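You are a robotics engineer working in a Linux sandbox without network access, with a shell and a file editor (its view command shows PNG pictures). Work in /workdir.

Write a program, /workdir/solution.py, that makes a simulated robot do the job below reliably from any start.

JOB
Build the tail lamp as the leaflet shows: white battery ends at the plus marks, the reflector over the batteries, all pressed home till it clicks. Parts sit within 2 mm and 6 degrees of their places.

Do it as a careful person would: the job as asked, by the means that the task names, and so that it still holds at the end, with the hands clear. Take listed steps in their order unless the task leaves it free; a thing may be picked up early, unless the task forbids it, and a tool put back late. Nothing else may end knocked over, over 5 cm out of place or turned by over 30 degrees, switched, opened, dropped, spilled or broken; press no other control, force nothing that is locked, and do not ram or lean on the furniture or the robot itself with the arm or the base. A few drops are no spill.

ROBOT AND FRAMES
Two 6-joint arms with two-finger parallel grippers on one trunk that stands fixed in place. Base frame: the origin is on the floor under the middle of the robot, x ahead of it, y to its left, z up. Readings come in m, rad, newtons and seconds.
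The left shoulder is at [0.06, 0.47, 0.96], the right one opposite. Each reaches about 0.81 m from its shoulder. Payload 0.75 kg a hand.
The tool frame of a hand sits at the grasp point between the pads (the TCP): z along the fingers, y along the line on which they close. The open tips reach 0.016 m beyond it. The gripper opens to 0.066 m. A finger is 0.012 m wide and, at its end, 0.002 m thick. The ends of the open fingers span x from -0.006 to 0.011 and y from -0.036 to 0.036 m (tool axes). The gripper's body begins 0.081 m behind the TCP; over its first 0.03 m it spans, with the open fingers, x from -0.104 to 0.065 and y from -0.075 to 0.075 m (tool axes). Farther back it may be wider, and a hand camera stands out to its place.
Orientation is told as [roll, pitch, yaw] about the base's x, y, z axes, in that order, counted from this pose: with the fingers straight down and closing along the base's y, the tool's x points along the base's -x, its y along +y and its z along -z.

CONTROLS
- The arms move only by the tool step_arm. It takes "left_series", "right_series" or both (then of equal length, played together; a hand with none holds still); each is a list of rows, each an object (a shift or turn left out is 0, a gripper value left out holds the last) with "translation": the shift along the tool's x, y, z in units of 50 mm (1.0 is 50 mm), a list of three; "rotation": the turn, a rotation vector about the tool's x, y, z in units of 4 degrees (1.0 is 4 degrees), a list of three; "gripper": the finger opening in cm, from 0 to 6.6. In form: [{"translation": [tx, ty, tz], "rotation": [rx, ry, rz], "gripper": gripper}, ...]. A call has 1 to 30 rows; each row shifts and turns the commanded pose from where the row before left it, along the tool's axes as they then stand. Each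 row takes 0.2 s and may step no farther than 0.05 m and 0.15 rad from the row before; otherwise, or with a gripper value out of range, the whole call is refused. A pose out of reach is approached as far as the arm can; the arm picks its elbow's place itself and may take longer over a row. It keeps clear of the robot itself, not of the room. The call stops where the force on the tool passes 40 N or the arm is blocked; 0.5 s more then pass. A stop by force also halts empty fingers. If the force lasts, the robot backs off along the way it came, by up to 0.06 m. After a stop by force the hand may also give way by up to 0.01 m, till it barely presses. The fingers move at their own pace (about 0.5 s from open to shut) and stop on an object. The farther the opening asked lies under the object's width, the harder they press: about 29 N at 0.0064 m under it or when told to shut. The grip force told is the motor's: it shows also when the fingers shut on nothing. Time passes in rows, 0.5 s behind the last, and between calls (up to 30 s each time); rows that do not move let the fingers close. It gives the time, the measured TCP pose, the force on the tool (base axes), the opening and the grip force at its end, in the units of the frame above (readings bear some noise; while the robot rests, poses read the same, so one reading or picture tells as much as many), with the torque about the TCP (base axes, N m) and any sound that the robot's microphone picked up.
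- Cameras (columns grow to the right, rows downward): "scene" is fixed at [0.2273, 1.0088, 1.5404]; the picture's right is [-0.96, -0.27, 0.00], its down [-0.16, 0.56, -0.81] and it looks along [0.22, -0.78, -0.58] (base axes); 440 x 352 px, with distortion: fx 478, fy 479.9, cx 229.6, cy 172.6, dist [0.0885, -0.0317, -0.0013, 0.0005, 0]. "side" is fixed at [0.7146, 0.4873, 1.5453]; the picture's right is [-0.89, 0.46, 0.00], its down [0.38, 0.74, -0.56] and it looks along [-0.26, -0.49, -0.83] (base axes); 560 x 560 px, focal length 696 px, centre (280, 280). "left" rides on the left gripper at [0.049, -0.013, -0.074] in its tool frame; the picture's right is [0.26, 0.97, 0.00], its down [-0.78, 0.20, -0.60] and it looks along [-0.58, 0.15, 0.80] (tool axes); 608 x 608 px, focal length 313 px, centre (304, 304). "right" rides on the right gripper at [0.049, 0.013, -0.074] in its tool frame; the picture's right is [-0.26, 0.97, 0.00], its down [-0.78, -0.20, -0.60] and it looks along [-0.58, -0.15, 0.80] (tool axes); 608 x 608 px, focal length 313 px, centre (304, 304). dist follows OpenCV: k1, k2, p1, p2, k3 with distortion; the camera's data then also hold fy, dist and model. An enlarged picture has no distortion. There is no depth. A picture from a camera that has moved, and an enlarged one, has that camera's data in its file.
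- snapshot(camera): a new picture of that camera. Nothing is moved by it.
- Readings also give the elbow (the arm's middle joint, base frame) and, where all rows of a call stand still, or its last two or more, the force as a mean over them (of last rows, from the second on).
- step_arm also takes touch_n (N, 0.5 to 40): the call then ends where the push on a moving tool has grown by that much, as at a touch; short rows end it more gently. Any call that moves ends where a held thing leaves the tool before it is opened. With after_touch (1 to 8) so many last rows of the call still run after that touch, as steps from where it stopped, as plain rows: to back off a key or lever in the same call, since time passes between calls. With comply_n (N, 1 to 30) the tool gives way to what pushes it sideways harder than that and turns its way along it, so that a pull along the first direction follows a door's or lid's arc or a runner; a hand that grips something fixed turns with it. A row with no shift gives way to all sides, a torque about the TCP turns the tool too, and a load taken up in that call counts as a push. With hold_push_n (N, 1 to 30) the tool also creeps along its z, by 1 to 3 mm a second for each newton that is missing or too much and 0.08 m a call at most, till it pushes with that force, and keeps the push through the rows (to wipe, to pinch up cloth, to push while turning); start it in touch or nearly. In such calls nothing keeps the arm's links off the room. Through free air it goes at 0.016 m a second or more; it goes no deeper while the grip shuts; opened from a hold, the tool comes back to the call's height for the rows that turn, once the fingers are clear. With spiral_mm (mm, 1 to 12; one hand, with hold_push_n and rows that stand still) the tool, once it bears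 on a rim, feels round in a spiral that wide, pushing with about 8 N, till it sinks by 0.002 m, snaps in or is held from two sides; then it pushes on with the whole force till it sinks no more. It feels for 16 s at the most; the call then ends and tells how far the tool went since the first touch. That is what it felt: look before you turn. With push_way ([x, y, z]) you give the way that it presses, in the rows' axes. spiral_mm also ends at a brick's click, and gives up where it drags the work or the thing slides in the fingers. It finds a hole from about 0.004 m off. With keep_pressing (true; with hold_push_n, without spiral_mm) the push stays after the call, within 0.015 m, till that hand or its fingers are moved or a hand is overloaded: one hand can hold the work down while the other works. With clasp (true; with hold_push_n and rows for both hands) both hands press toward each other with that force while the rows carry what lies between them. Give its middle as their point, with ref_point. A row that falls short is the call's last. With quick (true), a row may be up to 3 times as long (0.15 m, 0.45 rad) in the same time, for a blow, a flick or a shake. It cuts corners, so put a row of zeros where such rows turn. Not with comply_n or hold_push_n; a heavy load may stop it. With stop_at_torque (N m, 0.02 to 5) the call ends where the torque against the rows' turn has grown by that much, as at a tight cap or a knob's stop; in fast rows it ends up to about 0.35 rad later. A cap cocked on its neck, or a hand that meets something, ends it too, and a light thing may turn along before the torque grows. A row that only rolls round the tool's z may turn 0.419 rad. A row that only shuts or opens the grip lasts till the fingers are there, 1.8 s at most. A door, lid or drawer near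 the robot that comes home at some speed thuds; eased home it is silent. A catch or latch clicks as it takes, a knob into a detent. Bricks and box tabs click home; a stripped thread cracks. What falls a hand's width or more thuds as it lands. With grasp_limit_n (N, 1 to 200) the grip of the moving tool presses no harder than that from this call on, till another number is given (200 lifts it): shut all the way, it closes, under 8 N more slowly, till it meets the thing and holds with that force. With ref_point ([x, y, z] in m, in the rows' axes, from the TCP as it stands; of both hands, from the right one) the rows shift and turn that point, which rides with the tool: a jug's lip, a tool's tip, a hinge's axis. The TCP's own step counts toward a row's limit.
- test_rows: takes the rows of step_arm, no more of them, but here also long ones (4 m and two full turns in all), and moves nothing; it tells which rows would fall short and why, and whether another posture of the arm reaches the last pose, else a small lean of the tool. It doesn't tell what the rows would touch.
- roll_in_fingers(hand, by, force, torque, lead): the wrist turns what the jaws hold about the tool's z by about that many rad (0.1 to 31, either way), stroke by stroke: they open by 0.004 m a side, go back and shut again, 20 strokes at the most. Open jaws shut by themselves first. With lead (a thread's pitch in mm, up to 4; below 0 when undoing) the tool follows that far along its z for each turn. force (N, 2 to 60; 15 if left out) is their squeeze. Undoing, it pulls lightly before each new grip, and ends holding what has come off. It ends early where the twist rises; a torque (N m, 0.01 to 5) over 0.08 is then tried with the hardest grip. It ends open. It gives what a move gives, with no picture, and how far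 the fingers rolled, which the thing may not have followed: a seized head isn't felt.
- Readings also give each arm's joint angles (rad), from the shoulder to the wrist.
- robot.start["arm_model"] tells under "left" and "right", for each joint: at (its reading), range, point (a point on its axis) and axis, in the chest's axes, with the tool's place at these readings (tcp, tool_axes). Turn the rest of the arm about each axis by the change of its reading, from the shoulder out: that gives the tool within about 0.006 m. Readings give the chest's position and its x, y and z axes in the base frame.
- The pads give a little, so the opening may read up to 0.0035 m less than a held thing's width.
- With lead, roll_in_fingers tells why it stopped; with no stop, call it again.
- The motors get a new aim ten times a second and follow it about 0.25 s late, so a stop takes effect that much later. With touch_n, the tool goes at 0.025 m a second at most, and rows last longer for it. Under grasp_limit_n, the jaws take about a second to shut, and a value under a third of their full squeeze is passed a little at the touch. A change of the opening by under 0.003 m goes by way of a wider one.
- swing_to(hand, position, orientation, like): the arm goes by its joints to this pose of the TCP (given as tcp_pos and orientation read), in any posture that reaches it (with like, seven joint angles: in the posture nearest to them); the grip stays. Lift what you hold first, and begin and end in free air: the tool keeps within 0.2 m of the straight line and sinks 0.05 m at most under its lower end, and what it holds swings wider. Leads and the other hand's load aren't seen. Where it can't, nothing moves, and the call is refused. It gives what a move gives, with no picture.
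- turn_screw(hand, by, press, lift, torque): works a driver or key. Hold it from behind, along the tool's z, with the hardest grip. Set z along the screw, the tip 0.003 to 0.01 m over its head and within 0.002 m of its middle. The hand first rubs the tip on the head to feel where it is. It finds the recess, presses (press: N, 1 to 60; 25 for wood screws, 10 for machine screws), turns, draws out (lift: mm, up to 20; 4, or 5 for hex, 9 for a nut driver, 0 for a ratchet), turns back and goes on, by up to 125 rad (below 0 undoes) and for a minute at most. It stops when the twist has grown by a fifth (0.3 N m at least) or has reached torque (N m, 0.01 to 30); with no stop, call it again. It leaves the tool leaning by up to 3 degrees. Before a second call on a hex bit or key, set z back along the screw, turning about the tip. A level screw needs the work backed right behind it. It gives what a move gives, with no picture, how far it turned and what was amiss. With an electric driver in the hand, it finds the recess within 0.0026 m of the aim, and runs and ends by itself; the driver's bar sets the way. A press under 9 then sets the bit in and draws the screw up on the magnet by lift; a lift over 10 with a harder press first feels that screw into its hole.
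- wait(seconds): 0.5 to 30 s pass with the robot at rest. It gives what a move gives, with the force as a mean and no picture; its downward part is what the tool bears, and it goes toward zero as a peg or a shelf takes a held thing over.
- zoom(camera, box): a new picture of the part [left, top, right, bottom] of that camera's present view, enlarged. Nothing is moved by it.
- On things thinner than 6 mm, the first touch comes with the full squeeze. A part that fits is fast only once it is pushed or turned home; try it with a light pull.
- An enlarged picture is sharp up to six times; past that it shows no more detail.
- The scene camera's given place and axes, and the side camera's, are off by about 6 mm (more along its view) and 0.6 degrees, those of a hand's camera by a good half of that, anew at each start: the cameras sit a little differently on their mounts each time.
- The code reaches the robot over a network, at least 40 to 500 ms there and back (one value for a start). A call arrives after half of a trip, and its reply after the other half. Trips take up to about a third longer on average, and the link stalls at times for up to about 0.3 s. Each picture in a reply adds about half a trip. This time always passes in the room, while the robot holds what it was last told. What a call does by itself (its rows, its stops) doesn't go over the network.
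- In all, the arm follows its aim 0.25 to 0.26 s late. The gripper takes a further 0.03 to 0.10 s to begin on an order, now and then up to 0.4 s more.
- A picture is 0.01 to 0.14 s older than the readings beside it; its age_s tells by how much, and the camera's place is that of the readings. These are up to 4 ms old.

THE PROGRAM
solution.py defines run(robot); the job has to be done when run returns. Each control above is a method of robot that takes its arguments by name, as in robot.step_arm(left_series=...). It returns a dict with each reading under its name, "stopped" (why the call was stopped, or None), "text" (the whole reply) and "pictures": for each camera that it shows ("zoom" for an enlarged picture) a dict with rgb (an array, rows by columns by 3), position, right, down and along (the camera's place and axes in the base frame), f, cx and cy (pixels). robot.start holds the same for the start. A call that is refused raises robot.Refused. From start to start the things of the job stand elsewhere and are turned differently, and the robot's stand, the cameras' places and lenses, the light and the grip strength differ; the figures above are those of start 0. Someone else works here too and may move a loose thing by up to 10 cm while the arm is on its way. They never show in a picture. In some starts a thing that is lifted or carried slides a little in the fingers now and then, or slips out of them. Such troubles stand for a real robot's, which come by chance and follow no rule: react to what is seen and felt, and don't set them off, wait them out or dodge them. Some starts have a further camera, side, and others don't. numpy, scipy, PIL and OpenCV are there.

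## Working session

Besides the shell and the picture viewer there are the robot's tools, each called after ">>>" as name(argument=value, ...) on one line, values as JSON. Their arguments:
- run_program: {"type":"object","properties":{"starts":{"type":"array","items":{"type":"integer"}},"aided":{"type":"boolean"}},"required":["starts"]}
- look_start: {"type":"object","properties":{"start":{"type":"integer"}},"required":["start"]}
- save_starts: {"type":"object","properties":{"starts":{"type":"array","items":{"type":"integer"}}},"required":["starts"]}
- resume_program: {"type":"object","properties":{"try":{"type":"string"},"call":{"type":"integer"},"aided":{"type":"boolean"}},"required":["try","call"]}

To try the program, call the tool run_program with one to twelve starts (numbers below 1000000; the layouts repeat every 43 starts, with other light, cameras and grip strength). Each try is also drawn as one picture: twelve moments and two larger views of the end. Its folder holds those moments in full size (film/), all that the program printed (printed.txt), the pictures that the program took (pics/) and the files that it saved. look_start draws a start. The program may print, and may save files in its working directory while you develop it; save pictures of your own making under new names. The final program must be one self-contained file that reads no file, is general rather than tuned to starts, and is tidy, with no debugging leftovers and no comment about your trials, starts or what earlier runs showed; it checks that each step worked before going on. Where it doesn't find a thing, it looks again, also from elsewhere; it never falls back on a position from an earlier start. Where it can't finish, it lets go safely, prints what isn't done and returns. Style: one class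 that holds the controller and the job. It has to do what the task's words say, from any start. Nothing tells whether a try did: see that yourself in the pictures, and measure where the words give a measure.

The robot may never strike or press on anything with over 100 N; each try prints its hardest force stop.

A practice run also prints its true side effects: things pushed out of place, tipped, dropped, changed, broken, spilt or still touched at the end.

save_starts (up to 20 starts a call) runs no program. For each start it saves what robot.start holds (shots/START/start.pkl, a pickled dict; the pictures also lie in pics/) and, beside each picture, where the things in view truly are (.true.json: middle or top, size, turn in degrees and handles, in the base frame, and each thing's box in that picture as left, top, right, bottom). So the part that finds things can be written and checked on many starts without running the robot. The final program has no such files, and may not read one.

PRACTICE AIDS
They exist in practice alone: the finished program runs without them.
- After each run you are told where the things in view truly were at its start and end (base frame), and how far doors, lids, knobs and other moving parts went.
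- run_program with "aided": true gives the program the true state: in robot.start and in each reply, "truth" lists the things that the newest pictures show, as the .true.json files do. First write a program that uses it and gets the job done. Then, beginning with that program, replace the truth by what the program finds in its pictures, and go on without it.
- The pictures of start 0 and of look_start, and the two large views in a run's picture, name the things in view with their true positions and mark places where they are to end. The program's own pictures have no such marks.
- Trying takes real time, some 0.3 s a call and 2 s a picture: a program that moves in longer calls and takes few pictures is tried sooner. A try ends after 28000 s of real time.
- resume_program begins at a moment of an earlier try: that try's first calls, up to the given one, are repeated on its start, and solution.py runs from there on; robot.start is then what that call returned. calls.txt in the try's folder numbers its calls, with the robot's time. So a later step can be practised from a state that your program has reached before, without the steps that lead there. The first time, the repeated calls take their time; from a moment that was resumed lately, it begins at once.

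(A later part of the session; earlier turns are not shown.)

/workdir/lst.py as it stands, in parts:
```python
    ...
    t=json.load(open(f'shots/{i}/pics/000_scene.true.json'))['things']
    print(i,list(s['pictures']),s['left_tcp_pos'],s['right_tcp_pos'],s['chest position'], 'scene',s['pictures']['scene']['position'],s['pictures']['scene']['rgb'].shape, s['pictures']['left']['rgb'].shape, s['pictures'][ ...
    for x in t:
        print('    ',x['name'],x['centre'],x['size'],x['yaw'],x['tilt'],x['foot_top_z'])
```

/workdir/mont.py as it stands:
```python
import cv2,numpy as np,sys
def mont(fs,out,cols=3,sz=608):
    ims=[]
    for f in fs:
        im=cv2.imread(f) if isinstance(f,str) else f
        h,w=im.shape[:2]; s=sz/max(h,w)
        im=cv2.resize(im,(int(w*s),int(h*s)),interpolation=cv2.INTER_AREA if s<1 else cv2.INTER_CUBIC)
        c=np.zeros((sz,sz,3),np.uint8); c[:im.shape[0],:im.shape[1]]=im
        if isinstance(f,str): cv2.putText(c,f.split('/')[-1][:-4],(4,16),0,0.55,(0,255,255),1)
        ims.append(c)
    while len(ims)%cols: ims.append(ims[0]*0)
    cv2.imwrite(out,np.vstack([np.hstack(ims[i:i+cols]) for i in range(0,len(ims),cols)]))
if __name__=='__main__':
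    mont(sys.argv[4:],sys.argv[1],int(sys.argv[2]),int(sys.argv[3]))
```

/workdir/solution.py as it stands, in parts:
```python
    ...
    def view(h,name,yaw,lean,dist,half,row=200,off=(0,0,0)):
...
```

View /workdir/v/a.png

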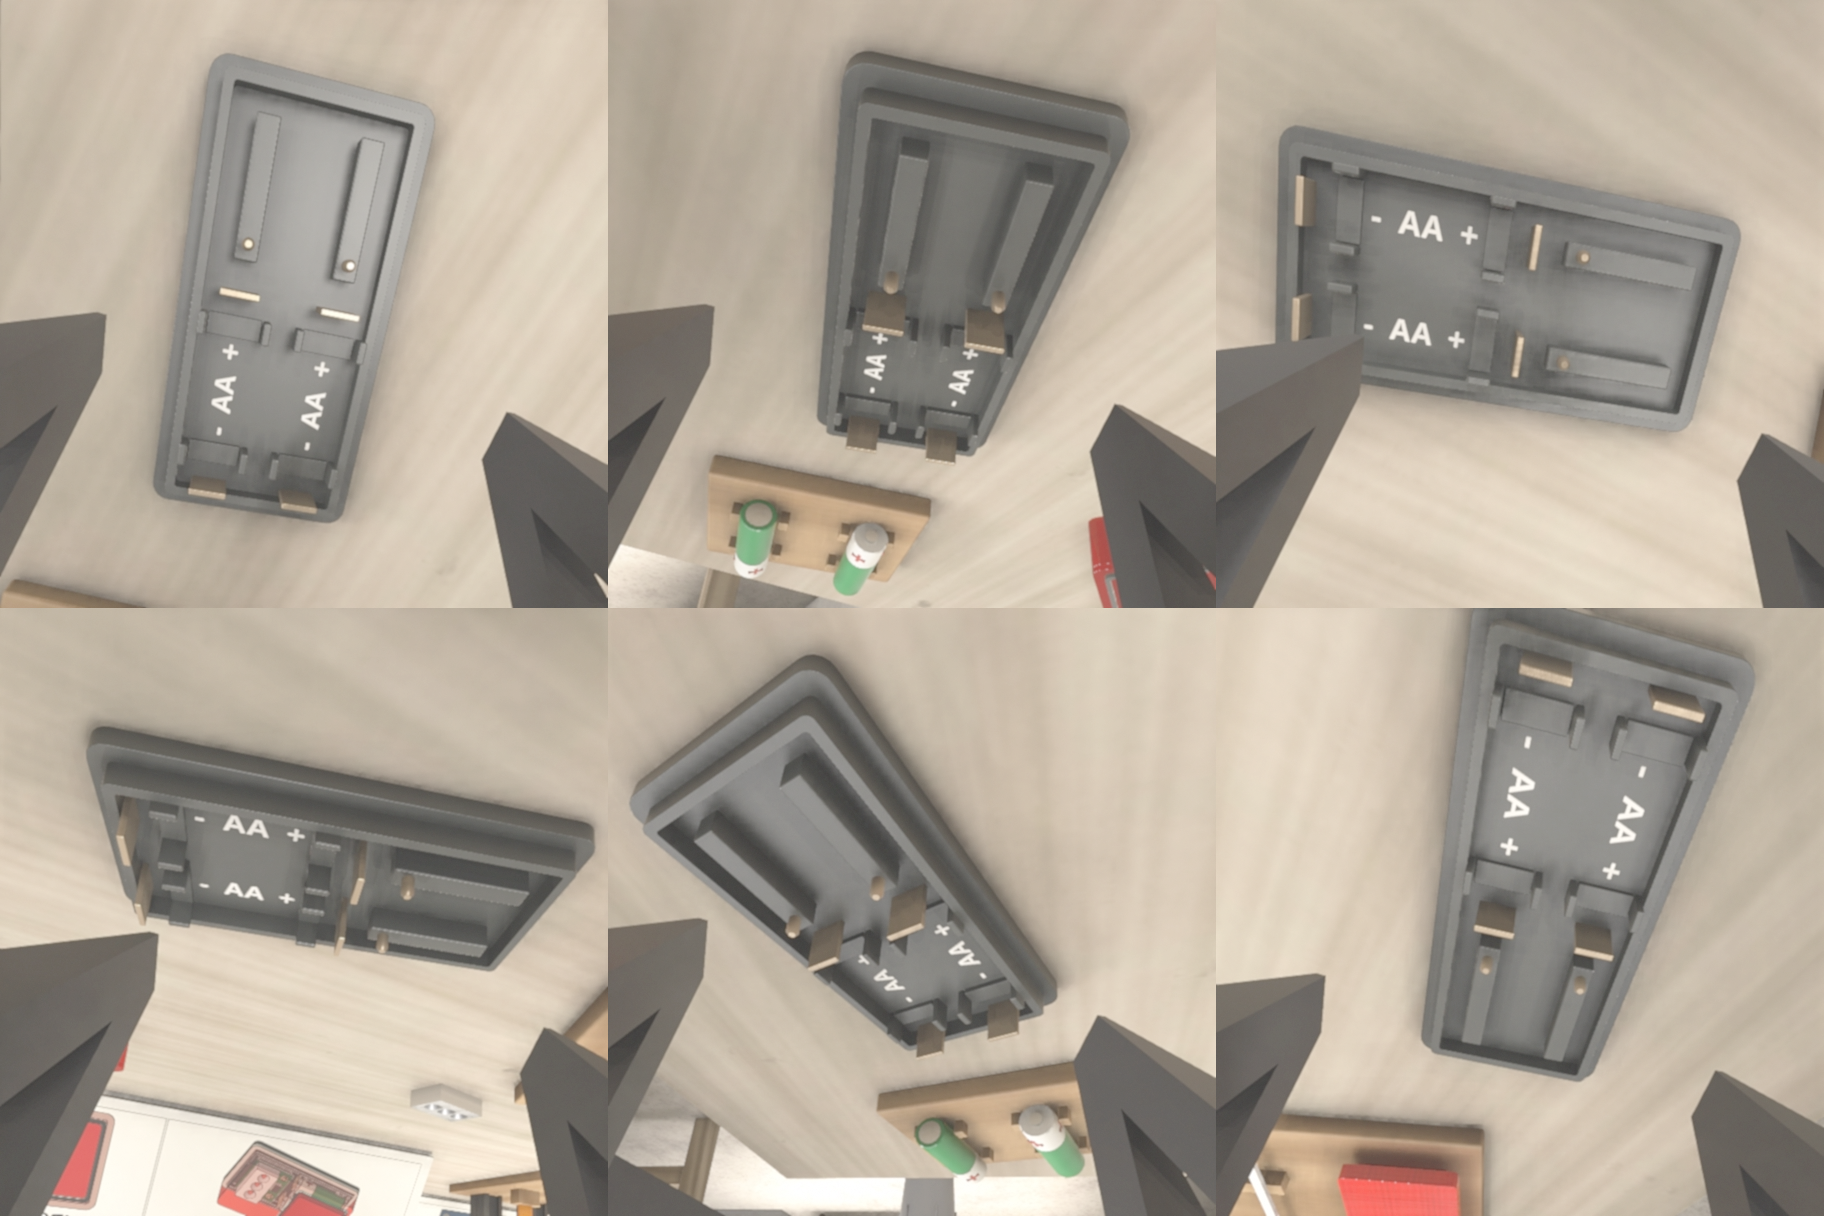

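View /workdir/v/b.png

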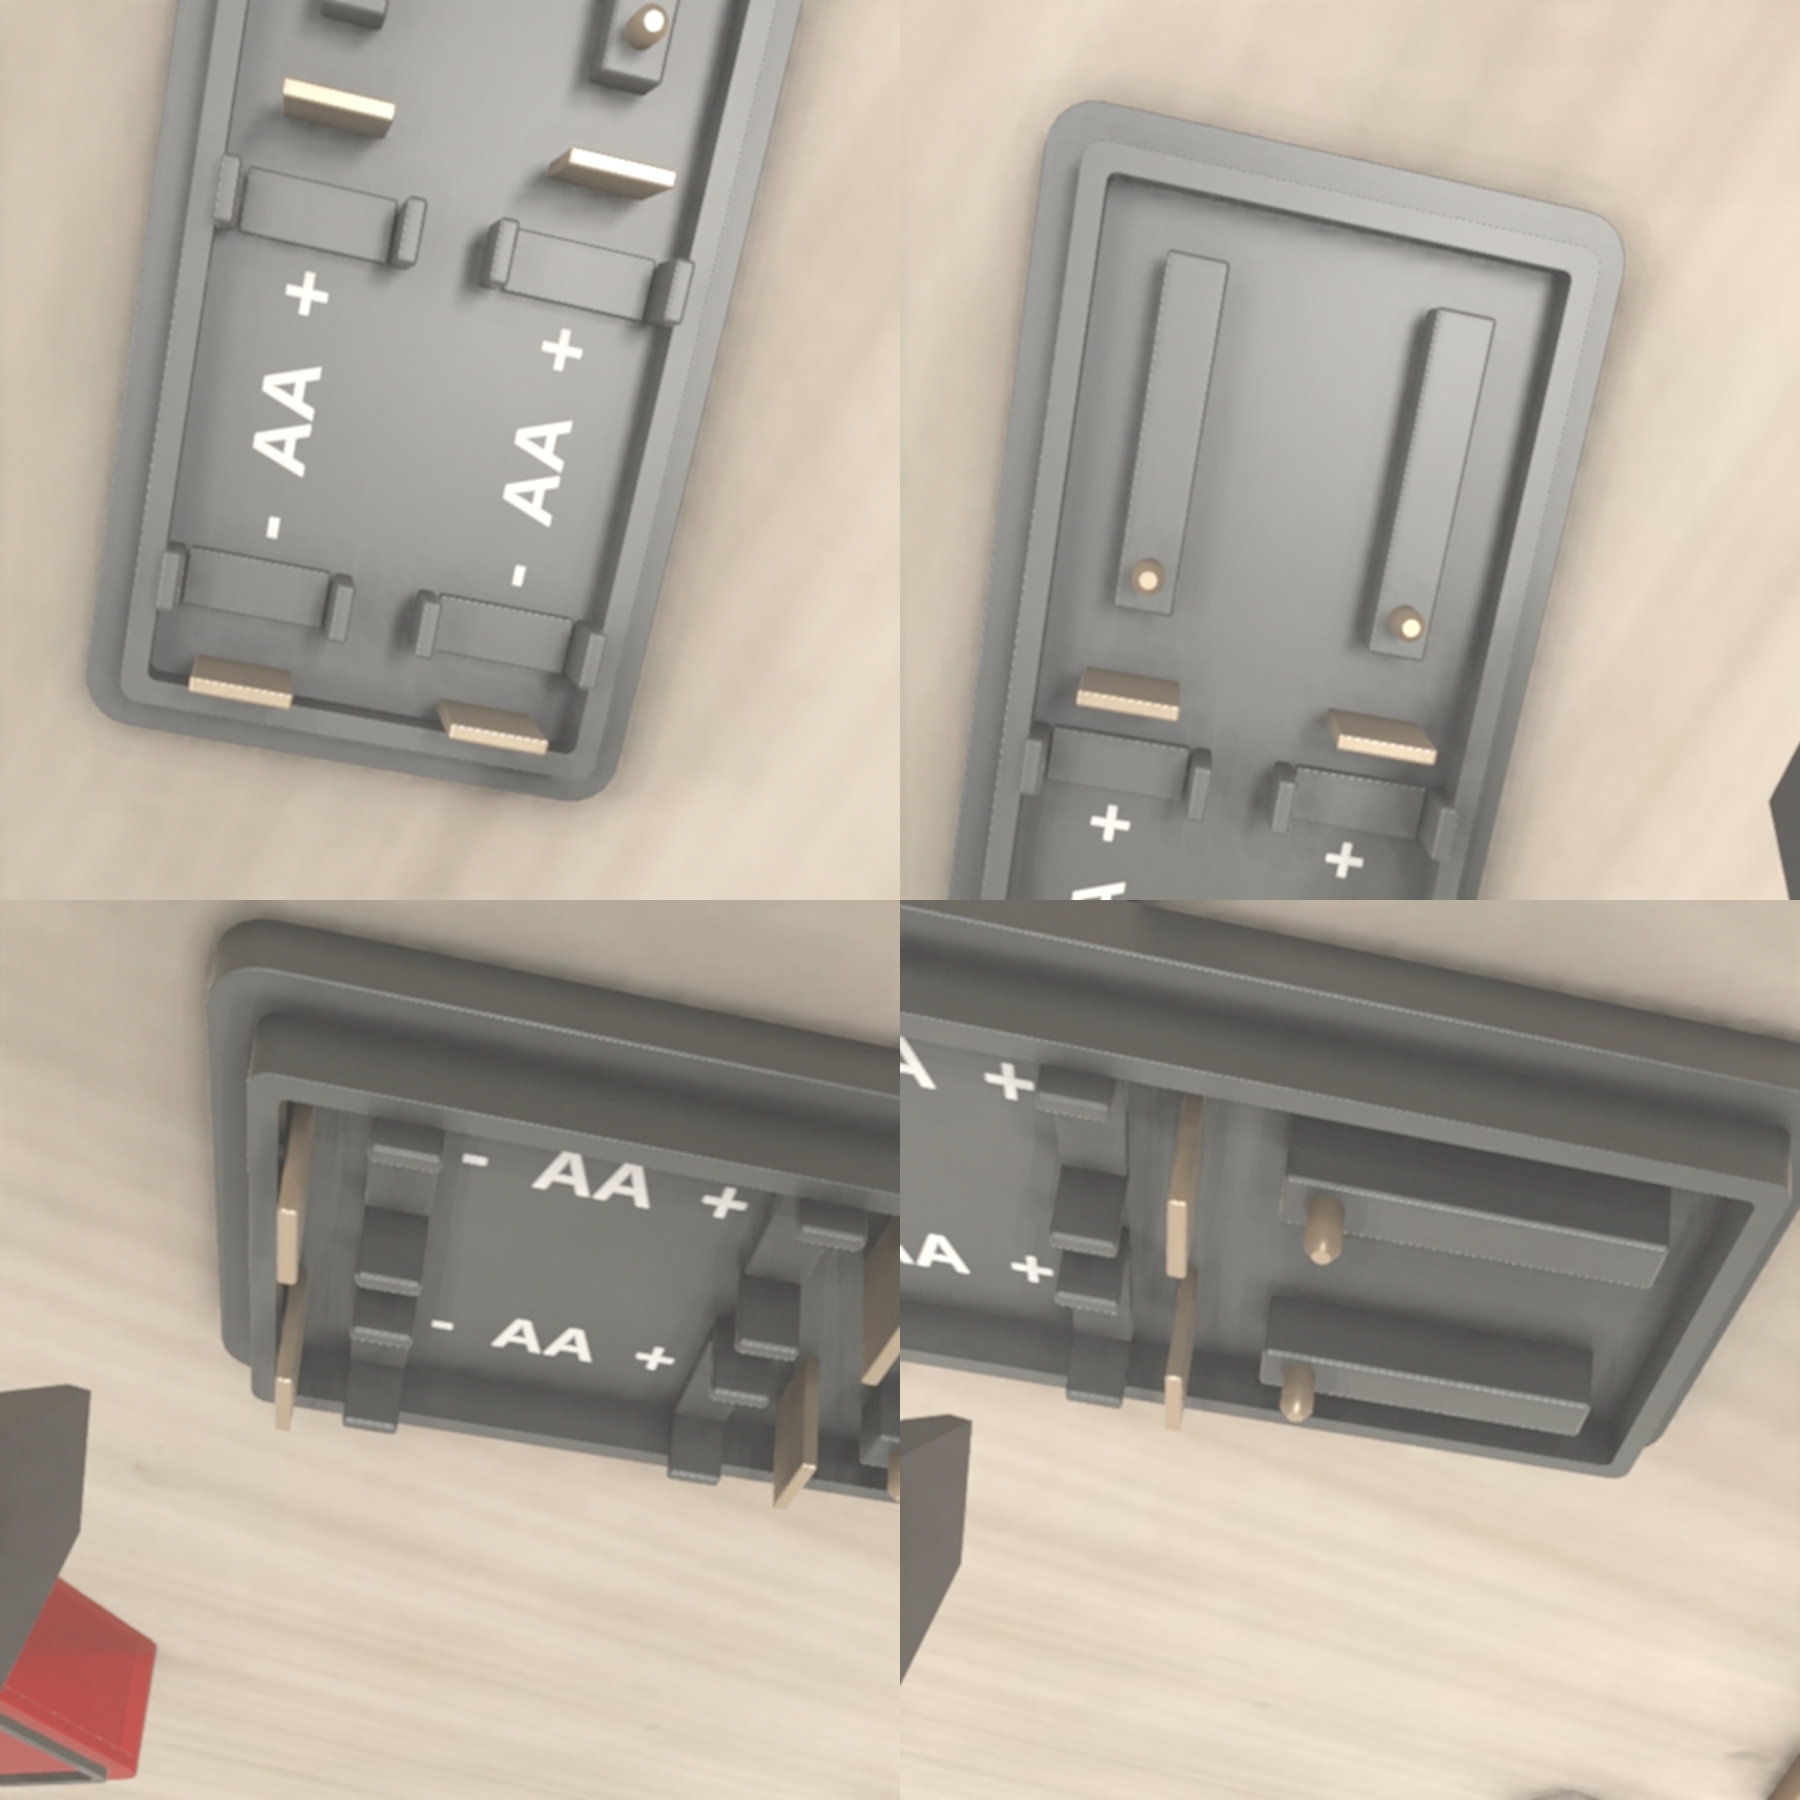

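```bash
cd /workdir; cat > rect.py <<'E'
import pickle,numpy as np,cv2
V=pickle.load(open('runs/006_start16/views.pkl','rb'))
def Kof(p): return np.array([[p['f'],0,p['cx']-.5],[0,p['f'],p['cy']-.5],[0,0,1]])
def pnp(p,X,u):
    ok,r,t=cv2.solvePnP(np.array(X,float)*1e-3,np.array(u,float),Kof(p),None,flags=cv2.SOLVEPNP_SQPNP)
    T=np.eye(4);T[:3,:3]=cv2.Rodrigues(r)[0];T[:3,3]=t.ravel();return T
def rect(p,T,z,hx,hy,s=10,gam=0.6,grid=5):
    xs=(np.arange(2*hx*s)+.5)/s-hx; ys=hy-(np.arange(2*hy*s)+.5)/s
    X,Y=np.meshgrid(xs,ys); P=np.stack([X,Y,0*X+z],-1)*1e-3@T[:3,:3].T+T[:3,3]
    u=(P/P[...,2:])@Kof(p).T
    im=cv2.remap(p['rgb'][...,::-1],u[...,0].astype('f4'),u[...,1].astype('f4'),cv2.INTER_CUBIC)
    im=(255*(im/255.)**gam).astype('uint8')
    if grid:
      for x in range(-(hx//grid)*grid,hx+1,grid):
        for y in range(-(hy//grid)*grid,hy+1,grid):
            cv2.circle(im,(int((x+hx)*s),int((hy-y)*s)),1,(0,0,255) if x%10==0 and y%10==0 else (255,0,0),-1)
        if x%10==0: cv2.putText(im,str(x),(int((x+hx)*s)-8,12),0,.4,(0,0,0))
    return im
if __name__=='__main__':
    p=V[0][3]
    T=pnp(p,[[58,29,4],[58,-29,4],[-58,-29,4],[-58,29,4]],[[213,52],[436,104],[341,524],[152,497]])
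    print(T, np.linalg.inv(T))
    cv2.imwrite('v/a.png',rect(p,T,4,62,32,12))
E
python3 rect.py
```

```text
[[ 0.18724362 -0.97910581  0.07931989 -0.0034219 ]
 [-0.94262968 -0.15637312  0.29495209 -0.04848286]
 [-0.2763858  -0.12999718 -0.95221406  0.17901608]
 [ 0.          0.          0.          1.        ]] [[ 0.18724362 -0.94262968 -0.2763858   0.00441685]
 [-0.97910581 -0.15637312 -0.12999718  0.01233977]
 [ 0.07931989  0.29495209 -0.95221406  0.18503318]
 [ 0.          0.          0.          1.        ]]
```

View /workdir/v/a.png

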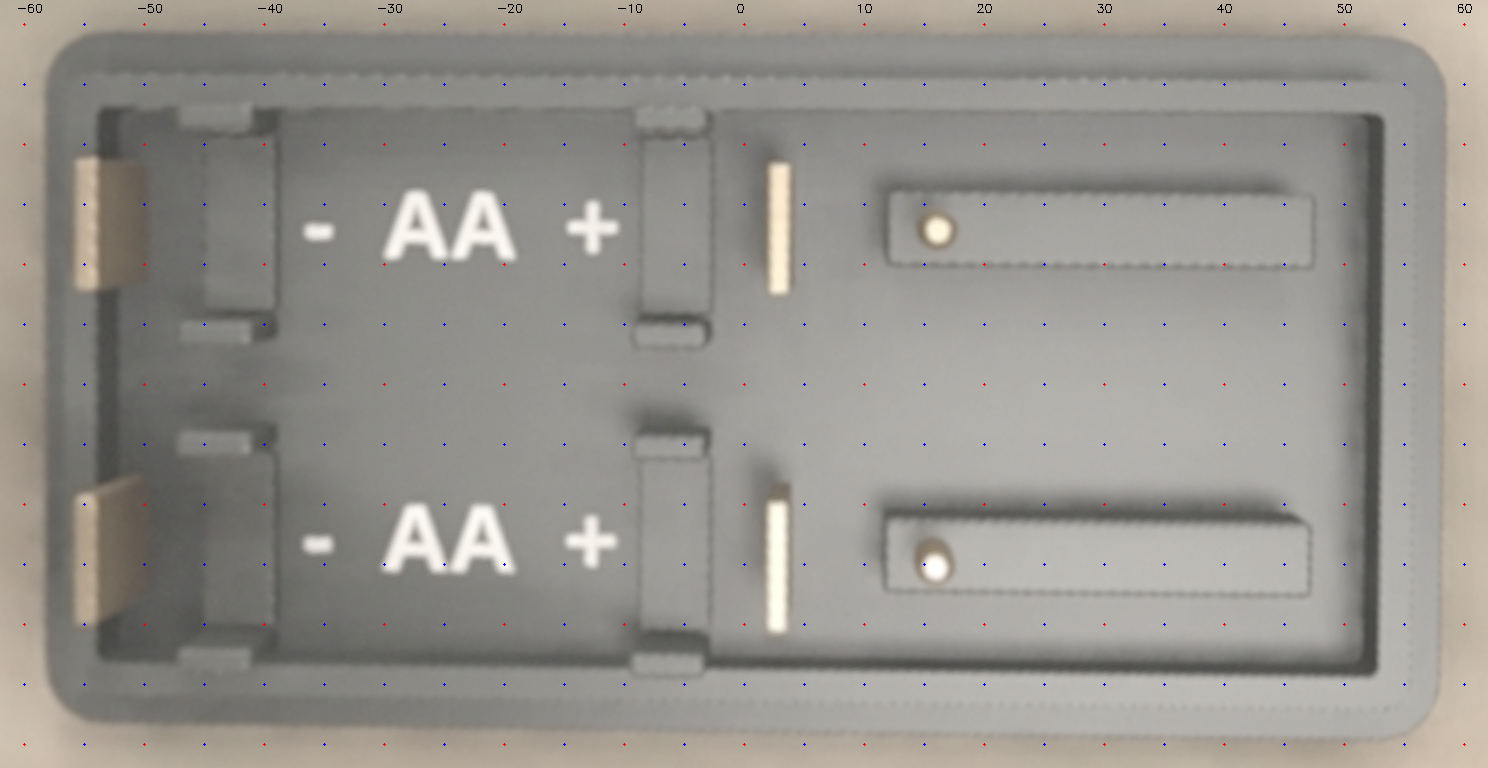

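```bash
cd /workdir; mkdir -p src; cat > src/geom.py <<'E'
from types import SimpleNamespace

import cv2
import numpy as np
from scipy.spatial.transform import Rotation

MM = 1e-3
DEG = np.pi / 180
UP = np.array([0.0, 0.0, 1.0])


# ---------------------------------------------------------------- poses

def pose(x=0.0, y=0.0, z=0.0, yaw=0.0, pitch=0.0, roll=0.0):
    T = np.eye(4)
    T[:3, :3] = Rotation.from_euler("xyz", [roll, pitch, yaw]).as_matrix()
    T[:3, 3] = x, y, z
    return T


def frame(axes, origin):
    T = np.eye(4)
    T[:3, :3] = Rotation.from_matrix(axes).as_matrix()
    T[:3, 3] = origin
    return T


def inv(T):
    S = np.eye(4)
    S[:3, :3] = T[:3, :3].T
    S[:3, 3] = -T[:3, :3].T @ T[:3, 3]
    return S


def carry(T, points):
    return np.asarray(points) @ T[:3, :3].T + T[:3, 3]


def twist(T):
    """The shift and the rotation vector of a pose."""
    return np.r_[T[:3, 3], Rotation.from_matrix(T[:3, :3]).as_rotvec()]


def untwist(v):
    T = np.eye(4)
    T[:3, :3] = Rotation.from_rotvec(v[3:]).as_matrix()
    T[:3, 3] = v[:3]
    return T


def yaw_of(T):
    return np.arctan2(T[1, 0], T[0, 0])


def wrap(angle):
    return (angle + np.pi) % (2 * np.pi) - np.pi


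def unit(v):
    return v / np.maximum(np.linalg.norm(v, axis=-1, keepdims=True), 1e-12)
E
cat > src/shapes.py <<'E'
from geom import *

# ---------------------------------------------------------------- shapes (given in mm)

def outline(half_x, half_y, radius=0.0, x=0.0, y=0.0):
    """A rectangle with rounded corners, counter-clockwise."""
    points = []
    for k, (sx, sy) in enumerate([(1, 1), (-1, 1), (-1, -1), (1, -1)]):
        for a in (k + np.linspace(0, 1, 4 if radius else 1)) * np.pi / 2:
            points.append([x + sx * (half_x - radius) + radius * np.cos(a),
                           y + sy * (half_y - radius) + radius * np.sin(a)])
    return np.array(points)


def disc(radius, x=0.0, y=0.0, count=20):
    a = np.arange(count) * 2 * np.pi / count
    radius = radius / np.cos(np.pi / count)
    return np.c_[x + radius * np.cos(a), y + radius * np.sin(a)]


def pieces(length, spacing):
    return max(1, int(round(length / spacing)))


def line(a, b, spacing=1.5):
    """Edge samples, as rows of point and direction."""
    a, b = np.asarray(a, float), np.asarray(b, float)
    n = pieces(np.linalg.norm(b - a), spacing)
    points = a + np.outer((np.arange(n) + 0.5) / n, b - a)
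    return np.c_[points * MM, np.tile(unit(b - a), (n, 1))]


def loop(polygon, z, spacing=1.5):
    corners = np.c_[polygon, np.full(len(polygon), z)]
    return np.vstack([line(a, b, spacing) for a, b in zip(corners, np.roll(corners, -1, 0))])


def posts(polygon, z0, z1):
    return np.vstack([line([x, y, z0], [x, y, z1]) for x, y in polygon])


def prism(polygon, z0, z1):
    """A convex solid, as rows of outward normal and offset."""
    along = unit(np.roll(polygon, -1, 0) - polygon)
    normals = np.c_[along[:, 1], -along[:, 0], np.zeros(len(polygon))]
    sides = np.c_[normals, (normals[:, :2] * polygon).sum(1) * MM]
    return np.vstack([sides, [0, 0, 1, z1 * MM], [0, 0, -1, -z0 * MM]])


def fence(outer, inner, z0, z1, x=0.0):
    """The four solids of a rectangular wall."""
    (ox, oy), (ix, iy) = outer, inner
    return ([prism(outline((ox - ix) / 2, iy, x=x + s * (ox + ix) / 2), z0, z1) for s in (1, -1)]
            + [prism(outline(ix, (oy - iy) / 2, x=x, y=s * (oy + iy) / 2), z0, z1) for s in (1, -1)])


def rod(a, b, radius):
    """A cylinder, whose outline depends on the point of view."""
    edge = line(a, b, 1.0)
    return np.c_[edge, np.full(len(edge), radius * MM)]


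def shape(edges, solids, rods=()):
    return SimpleNamespace(edges=np.vstack(edges), solids=list(solids),
                           rods=np.vstack(rods) if len(rods) else np.zeros((0, 7)))


def moved(form, T):
    def lines(rows):
        return np.c_[carry(T, rows[:, :3]), rows[:, 3:6] @ T[:3, :3].T, rows[:, 6:]]

    def planes(rows):
        normals = rows[:, :3] @ T[:3, :3].T
        return np.c_[normals, rows[:, 3] + normals @ T[:3, 3]]

    return SimpleNamespace(edges=lines(form.edges), rods=lines(form.rods),
                           solids=[planes(s) for s in form.solids])


def joined(forms):
    return shape([f.edges for f in forms], [s for f in forms for s in f.solids],
                 [f.rods for f in forms])


def hidden(points, eye, solids, margin=0.0):
    """Which points have a solid between them and the eye."""
    out = np.zeros(len(points), bool)
    rays = points - eye
    reach = 1 - 0.5 * MM / np.linalg.norm(rays, axis=1)
    for solid in solids:
        slope = rays @ solid[:, :3].T
        slope[np.abs(slope) < 1e-12] = 1e-12
        t = (solid[:, 3] + margin - solid[:, :3] @ eye) / slope
        enter = np.where(slope < 0, t, 0).max(1)
        leave = np.where(slope > 0, t, np.inf).min(1)
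        out |= enter < np.minimum(leave, reach)
    return out
E
cat > src/fit.py <<'E'
from shapes import *

# ---------------------------------------------------------------- fitting shapes to pictures

def view_of(picture):
    """A picture with its lens and its colour gradients."""
    rgb = picture["rgb"]
    soft = cv2.GaussianBlur(np.sqrt(rgb.astype(np.float32) / 255 + 0.02), (0, 0), 0.9)
    return SimpleNamespace(
        rgb=rgb, f=picture["f"], centre=np.array([picture["cx"], picture["cy"]]) - 0.5,
        size=np.array(rgb.shape[1::-1]),
        read=frame(np.c_[picture["right"], picture["down"], picture["along"]], picture["position"]),
        gx=cv2.Sobel(soft, cv2.CV_32F, 1, 0, scale=1 / 8), gy=cv2.Sobel(soft, cv2.CV_32F, 0, 1, scale=1 / 8))


def project(view, points):
    return view.f * points[..., :2] / np.maximum(points[..., 2:], 1e-3) + view.centre


def lookup(image, pixels):
    pixels = np.ascontiguousarray(pixels, np.float32)
    return cv2.remap(image, pixels, None, cv2.INTER_LINEAR, borderMode=cv2.BORDER_REPLICATE)


def visible_edges(view, form, T, covers=()):
    """The edge samples of a shape at T (camera frame) that the view shows."""
    eye = inv(T)[:3, 3]
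    rows = [form.edges]
    if len(form.rods):
        middle, axis, radius = form.rods[:, :3], form.rods[:, 3:6], form.rods[:, 6:]
        out = eye - middle
        out -= axis * (out * axis).sum(1, keepdims=True)
        sine = np.minimum(radius / np.linalg.norm(out, axis=1, keepdims=True), 1)
        for side in (1, -1):
            way = unit(out) * sine + side * np.cross(axis, unit(out)) * np.sqrt(1 - sine ** 2)
            rows.append(np.c_[middle + radius * way, axis])
    rows = np.vstack(rows)
    seen = carry(T, rows[:, :3])
    pixels = project(view, seen)
    keep = (seen[:, 2] > 0.02) & (pixels > 4).all(1) & (pixels < view.size - 5).all(1)
    keep &= np.abs((unit(rows[:, :3] - eye) * rows[:, 3:]).sum(1)) < 0.95
    keep[keep] = ~hidden(seen[keep], np.zeros(3), covers, 0.7 * MM)
    keep[keep] = ~hidden(rows[keep, :3], eye, form.solids, -0.12 * MM)
    return rows[keep], keep


def edge_geometry(view, rows, T):
    """Each sample's pixel, its normal, and how a twist of the shape moves it along that."""
    seen = carry(T, rows[:, :3])
    pixels = project(view, seen)
    along = unit(project(view, seen + 1e-4 * rows[:, 3:] @ T[:3, :3].T) - pixels)
    normals = np.c_[along[:, 1], -along[:, 0]]
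    pull = np.c_[normals, -(normals * seen[:, :2]).sum(1) / seen[:, 2]] * view.f / seen[:, 2:]
    pull = pull @ T[:3, :3]
    return pixels, normals, np.c_[pull, np.cross(rows[:, :3], pull)]


def edge_peaks(view, pixels, normals, reach, count=5):
    """Offsets and strengths of the picture's edges along each normal."""
    steps = np.arange(-reach - 1, reach + 2)
    across = pixels[:, None] + steps[:, None] * normals[:, None]
    along = np.c_[-normals[:, 1], normals[:, 0]][:, None]
    gx = sum(lookup(view.gx, across + s * along) for s in (-1.5, 0, 1.5)) / 3
    gy = sum(lookup(view.gy, across + s * along) for s in (-1.5, 0, 1.5)) / 3
    nx, ny = normals[:, None, None, 0], normals[:, None, None, 1]
    power = np.linalg.norm(gx * nx + gy * ny, axis=2)
    skew = np.linalg.norm(gy * nx - gx * ny, axis=2)
    left, middle, right = power[:, :-2], power[:, 1:-1], power[:, 2:]
    clean = np.maximum(middle - 1.5 * skew[:, 1:-1], 0)
    strength = np.where((middle > left) & (middle >= right), clean ** 2 / (clean + 0.006) / (clean + 0.02), 0)
    offset = steps[1:-1] + 0.5 * (left - right) / np.minimum(left - 2 * middle + right, -1e-9)
    best = np.argsort(-strength, axis=1)[:, :count]
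    return np.take_along_axis(offset, best, 1), np.take_along_axis(strength, best, 1)


def doubt(across, up, tilt, yaw):
    """Standard deviations of a pose in its own axes, from mm and degrees."""
    return np.array([across * MM, across * MM, up * MM, tilt * DEG, tilt * DEG, yaw * DEG])


def fit_shape(view, form, guess, spread, covers=(), reach=12, start=None):
    """Move a shape from its guessed pose (camera frame) onto the picture's edges."""
    T = (guess if start is None else start).copy()
    prior = np.diag(1 / spread ** 2)
    result = SimpleNamespace(T=T, score=0.0, count=0, error=spread)
    for stage, span in enumerate([reach, max(reach // 2, 4), 4]):
        rows, _ = visible_edges(view, form, T, covers)
        if len(rows) < 15:
            return result
        pixels, normals, moves = edge_geometry(view, rows, T)
        offset, strength = edge_peaks(view, pixels, normals, span)
        away = twist(inv(guess) @ T)
        step = np.zeros(6)
        widths = np.geomspace(span / 3.5, max(span / 8, 0.6), 7)
        if stage == 0:
            grid = np.arange(-span, span + 1, 1.5)
            shifts = np.stack(np.meshgrid(grid, grid), -1).reshape(-1, 2)
            bins = np.arange(-2 * span, 2 * span + 1)
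            table = (strength[:, :, None] * np.exp(-0.5 * ((offset[:, :, None] - bins) / 1.5) ** 2)).max(1)
            index = np.rint(shifts @ normals.T).astype(int) + 2 * span
            votes = table[np.arange(len(rows)), index].sum(1) * (1 - 0.1 * (shifts ** 2).sum(1) / span ** 2)
            wanted = normals @ shifts[votes.argmax()]
            step = np.linalg.solve(0.05 * moves.T @ moves + prior, 0.05 * moves.T @ wanted)
        for width in widths:
            miss = offset - (moves @ step)[:, None]
            weight = strength * np.exp(-0.5 * (miss / width) ** 2)
            weight /= weight.sum(1, keepdims=True) + 0.25
            trust = 0.15 / width ** 2
            normal = trust * (moves * weight.sum(1)[:, None]).T @ moves + prior
            step = np.linalg.solve(normal, trust * moves.T @ (weight * offset).sum(1) - prior @ away)
        T = T @ untwist(step)
    miss = offset - (moves @ step)[:, None]
    return SimpleNamespace(T=T, score=(strength * np.exp(-0.5 * miss ** 2)).max(1).mean(), count=len(rows),
                           error=np.sqrt(np.diag(np.linalg.inv(normal))))
E
cat > dev.py <<'E'
import sys; sys.path.insert(0,'/workdir/src')
import pickle, shapes
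from fit import *
from mont import mont
from scipy.optimize import least_squares
np.set_printoptions(precision=2,suppress=True,linewidth=200)
def draw(view,items,gam=0.65,s=1):
    im=(255*(view.rgb[...,::-1]/255.)**gam).astype('uint8')
    im=cv2.resize(im,None,fx=s,fy=s,interpolation=cv2.INTER_CUBIC)
    cols=[(0,255,0),(255,0,255),(255,255,0),(0,255,255),(255,0,0)]
    for k,it in enumerate(items):
        rows,_=visible_edges(view,it[0],it[1],it[2] if len(it)>2 else ())
        for u in project(view,carry(it[1],rows[:,:3])):
            u=(u+.5)*s-.5
            cv2.circle(im,(int(u[0]*16),int(u[1]*16)),12,cols[k%5],-1,cv2.LINE_AA,4)
    return im
def truthT(t):
    return pose(t['centre'][0],t['centre'][1],t['foot_top_z'][0],t['yaw']*DEG)
def allrows(form,T):
    eye=inv(T)[:3,3]; rows=[form.edges]
    if len(form.rods):
        middle, axis, radius = form.rods[:, :3], form.rods[:, 3:6], form.rods[:, 6:]
        out = eye - middle
        out -= axis * (out * axis).sum(1, keepdims=True)
        sine = np.minimum(radius / np.linalg.norm(out, axis=1, keepdims=True), 1)
        for side in (1, -1):
            way = unit(out) * sine + side * np.cross(axis, unit(out)) * np.sqrt(1 - sine ** 2)
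            rows.append(np.c_[middle + radius * way, axis])
    return np.vstack(rows)
_pieces=shapes.pieces
def frozen(build,P):
    cnt=[]
    def rec(l,s): cnt.append(_pieces(l,s)); return cnt[-1]
    shapes.pieces=rec; build(P); shapes.pieces=_pieces
    def b(Q):
        it=iter(cnt); shapes.pieces=lambda l,s: next(it)
        f=build(Q); shapes.pieces=_pieces; return f
    return b
def fitparams(build,P,free,views,Ts,widths=(3,2,1.5,1,1,0.8,0.7,0.7),covers=None,fixT=False):
    P=dict(P); Ts=list(Ts)
    for w in widths:
      for rep in range(2):
        b=frozen(build,P); f0=b(P); fs=[b({**P,k:P[k]+0.01}) for k in free]
        n=len(free); H=np.zeros((n+6*len(views),)*2); g=np.zeros(len(H))
        for i,(v,T) in enumerate(zip(views,Ts)):
            rows,keep=visible_edges(v,f0,T,covers[i] if covers else ())
            px,nn,mv=edge_geometry(v,rows,T)
            off,st=edge_peaks(v,px,nn,int(3*w+2))
            Jp=np.array([((allrows(f,T)[keep,:3]-rows[:,:3])*mv[:,:3]).sum(1)/0.01 for f in fs]).T
            A=np.zeros((len(rows),len(H))); A[:,:n]=Jp; A[:,n+6*i:n+6*i+6]=mv
            W=st*np.exp(-.5*(off/w)**2); W/=W.sum(1,keepdims=True)+.25
            H+=(A*W.sum(1)[:,None]).T@A; g+=A.T@(W*off).sum(1)
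        H[np.arange(n),np.arange(n)]+=3
        H[np.arange(n,len(H)),np.arange(n,len(H))]+=1e12 if fixT else 10
        d=np.linalg.solve(H,g)
        for k,x in zip(free,d): P[k]+=x
        Ts=[T@untwist(d[n+6*i:n+6*i+6]) for i,T in enumerate(Ts)]
    sd=np.sqrt(np.diag(np.linalg.inv(H)))
    print(', '.join(f'{k}={P[k]:.2f}({s:.2f})' for k,s in zip(free,sd)))
    return P,Ts
E
cat > m_base.py <<'E'
from dev import *
import rect
V=rect.V
def base(P):
    g=SimpleNamespace(**P); E=[];S=[];Rd=[]
    pl=outline(g.hx,g.hy,g.r); E+=[loop(pl,0),loop(pl,g.h)]; S.append(prism(pl,0,g.h))
    wo=outline(g.wx,g.wy,g.wr); wi=outline(g.ix,g.iy)
    E+=[loop(wo,g.h),loop(wo,g.wz),loop(wi,g.wz),loop(wi,g.fz)]; S+=fence((g.wx,g.wy),(g.ix,g.iy),0,g.wz)
    for s in(1,-1):
        r=outline((g.r1-g.r0)/2,g.rw,x=(g.r0+g.r1)/2,y=s*g.ry); E+=[loop(r,g.rz),loop(r,g.fz)]; S.append(prism(r,0,g.rz))
        Rd.append(rod([g.px,s*g.py,g.rz],[g.px,s*g.py,g.pz-2],g.pr)); E.append(loop(disc(g.ptr,g.px,s*g.py,8),g.pz))
        for x in(g.c0,g.c1):
            c=outline(g.ct,g.cw,x=x,y=s*g.cy); E+=[loop(c,g.cz),posts(c,g.fz,g.cz)]; S.append(prism(c,0,g.cz))
        for x in(g.k0,g.k1):
            c=outline(g.kl,g.ki,x=x,y=s*g.cy); E+=[loop(c,g.sz)]; S.append(prism(c,0,g.sz))
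            for t in(1,-1):
                c=outline(g.kl,(g.ko-g.ki)/2,x=x,y=s*g.cy+t*(g.ko+g.ki)/2); E+=[loop(c,g.kz),posts(c,g.fz,g.kz)]; S.append(prism(c,0,g.kz))
        y=s*g.ty
        for a,b in [((g.plx-2.1,y+.4),(g.plx-.6,y+.4)),((g.plx-2.1,y-.4),(g.plx-.6,y-.4)),((g.plx+2.1,y+.4),(g.plx+.6,y+.4)),((g.plx+2.1,y-.4),(g.plx+.6,y-.4)),
                    ((g.plx+.4,y+2.1),(g.plx+.4,y+.6)),((g.plx-.4,y+2.1),(g.plx-.4,y+.6)),((g.plx+.4,y-2.1),(g.plx+.4,y-.6)),((g.plx-.4,y-2.1),(g.plx-.4,y-.6))]:
            E.append(line([*a,g.tz],[*b,g.tz]))
        E.append(loop(outline(g.mw,g.mh,x=g.mx,y=y+g.my),g.tz))
        for x in (g.a0,g.a1):
            for t in (1,-1):
                E.append(line([x+t*g.aw,y+g.ab,g.tz],[x+t*g.at,y+g.ah,g.tz],1.0))
    return shape(E,S,Rd)
P=dict(hx=58,hy=29,r=5,h=4,wx=54.5,wy=25.5,wr=2,ix=51.7,iy=22.7,wz=10,fz=4,r0=12,r1=46,rw=3,ry=13,rz=10,px=16,py=13,pz=16,pr=1.6,ptr=.9,
 c0=-50.8,c1=2.8,ct=.8,cw=5,cy=13,cz=18,k0=-42,k1=-6,kl=3,ki=7.4,ko=9.4,sz=6,kz=13,ty=13,plx=-12.7,tz=4,mx=-35.5,my=-.3,mw=1.2,mh=.55,a0=-27.3,a1=-21.8,aw=2.8,at=.7,ab=-2.7,ah=2.9)
def multi(v,f,G,sp,reach=40,n=12,seed=0,covers=()):
    rng=np.random.default_rng(seed); best=None
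    for k in range(n):
        r=fit_shape(v,f,G,sp,covers,reach=reach,start=G@untwist(rng.normal(size=6)*sp*0.5*(k>0)))
        r=fit_shape(v,f,r.T,sp,covers,reach=12)
        if best is None or r.score*r.count**.5>best.score*best.count**.5: best=r
    return best
if __name__=='__main__':
    views=[view_of(v[3]) for v in V[:13]]; f=base(P); Ts=[]
    import time
    for v,d in zip(views,V):
        t0=time.time()
        G=inv(v.read)@truthT(d[2]); r=multi(v,f,G,doubt(8,6,2,3),reach=60)
        print(r.score,r.count,twist(inv(G)@r.T)/[MM,MM,MM,DEG,DEG,DEG],time.time()-t0); Ts.append(r.T)
    pickle.dump(Ts,open('Tb.pkl','wb'))
    mont([draw(v,[(f,T)]) for v,T in zip(views,Ts)][:12],'v/a.png',4,450)
E
python3 m_base.py
```

```text
0.3649967647620901 1340 [-5.43  3.75 -6.32  1.23  3.9   3.79] 7.098846435546875
0.3438950698118783 1530 [-4.64 -7.22  1.72  1.82  1.74  5.32] 7.274290323257446
0.273651788094796 1503 [-0.18  0.56 -2.57  3.18  2.11  4.3 ] 7.176899433135986
0.3327071306678893 1301 [-3.12  0.34 -1.54  2.29  3.1   4.98] 5.84443998336792
0.3064230124794112 1385 [ 7.27  0.7  -8.67  2.1   2.55  3.01] 6.616866827011108
0.27978757084073475 1449 [ 1.93 10.21  5.16  3.24 -1.64  3.53] 7.86027717590332
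0.27780994068476234 1481 [ 6.15 15.18  6.    2.72 -1.05  4.56] 7.293328285217285
0.3704589139800168 1474 [-0.35  7.74 -4.18  0.98  1.91  4.13] 7.69326114654541
0.2931844217637653 1511 [ 2.71  5.59 -5.67  2.28  2.58  3.2 ] 7.924972295761108
0.29471991569839245 825 [-5.42  4.39 -7.12  1.05  5.78  3.51] 3.980619192123413
0.3086944061721605 855 [-4.7   1.86 -5.45  2.44  0.73  4.17] 4.153773784637451
0.29747620566333777 872 [ 6.45  3.01 -8.58  2.42  2.27  3.35] 4.304386377334595
0.29078287981656575 919 [ 7.83 -1.95 -7.77  1.68  2.4   3.36] 3.894230842590332
```

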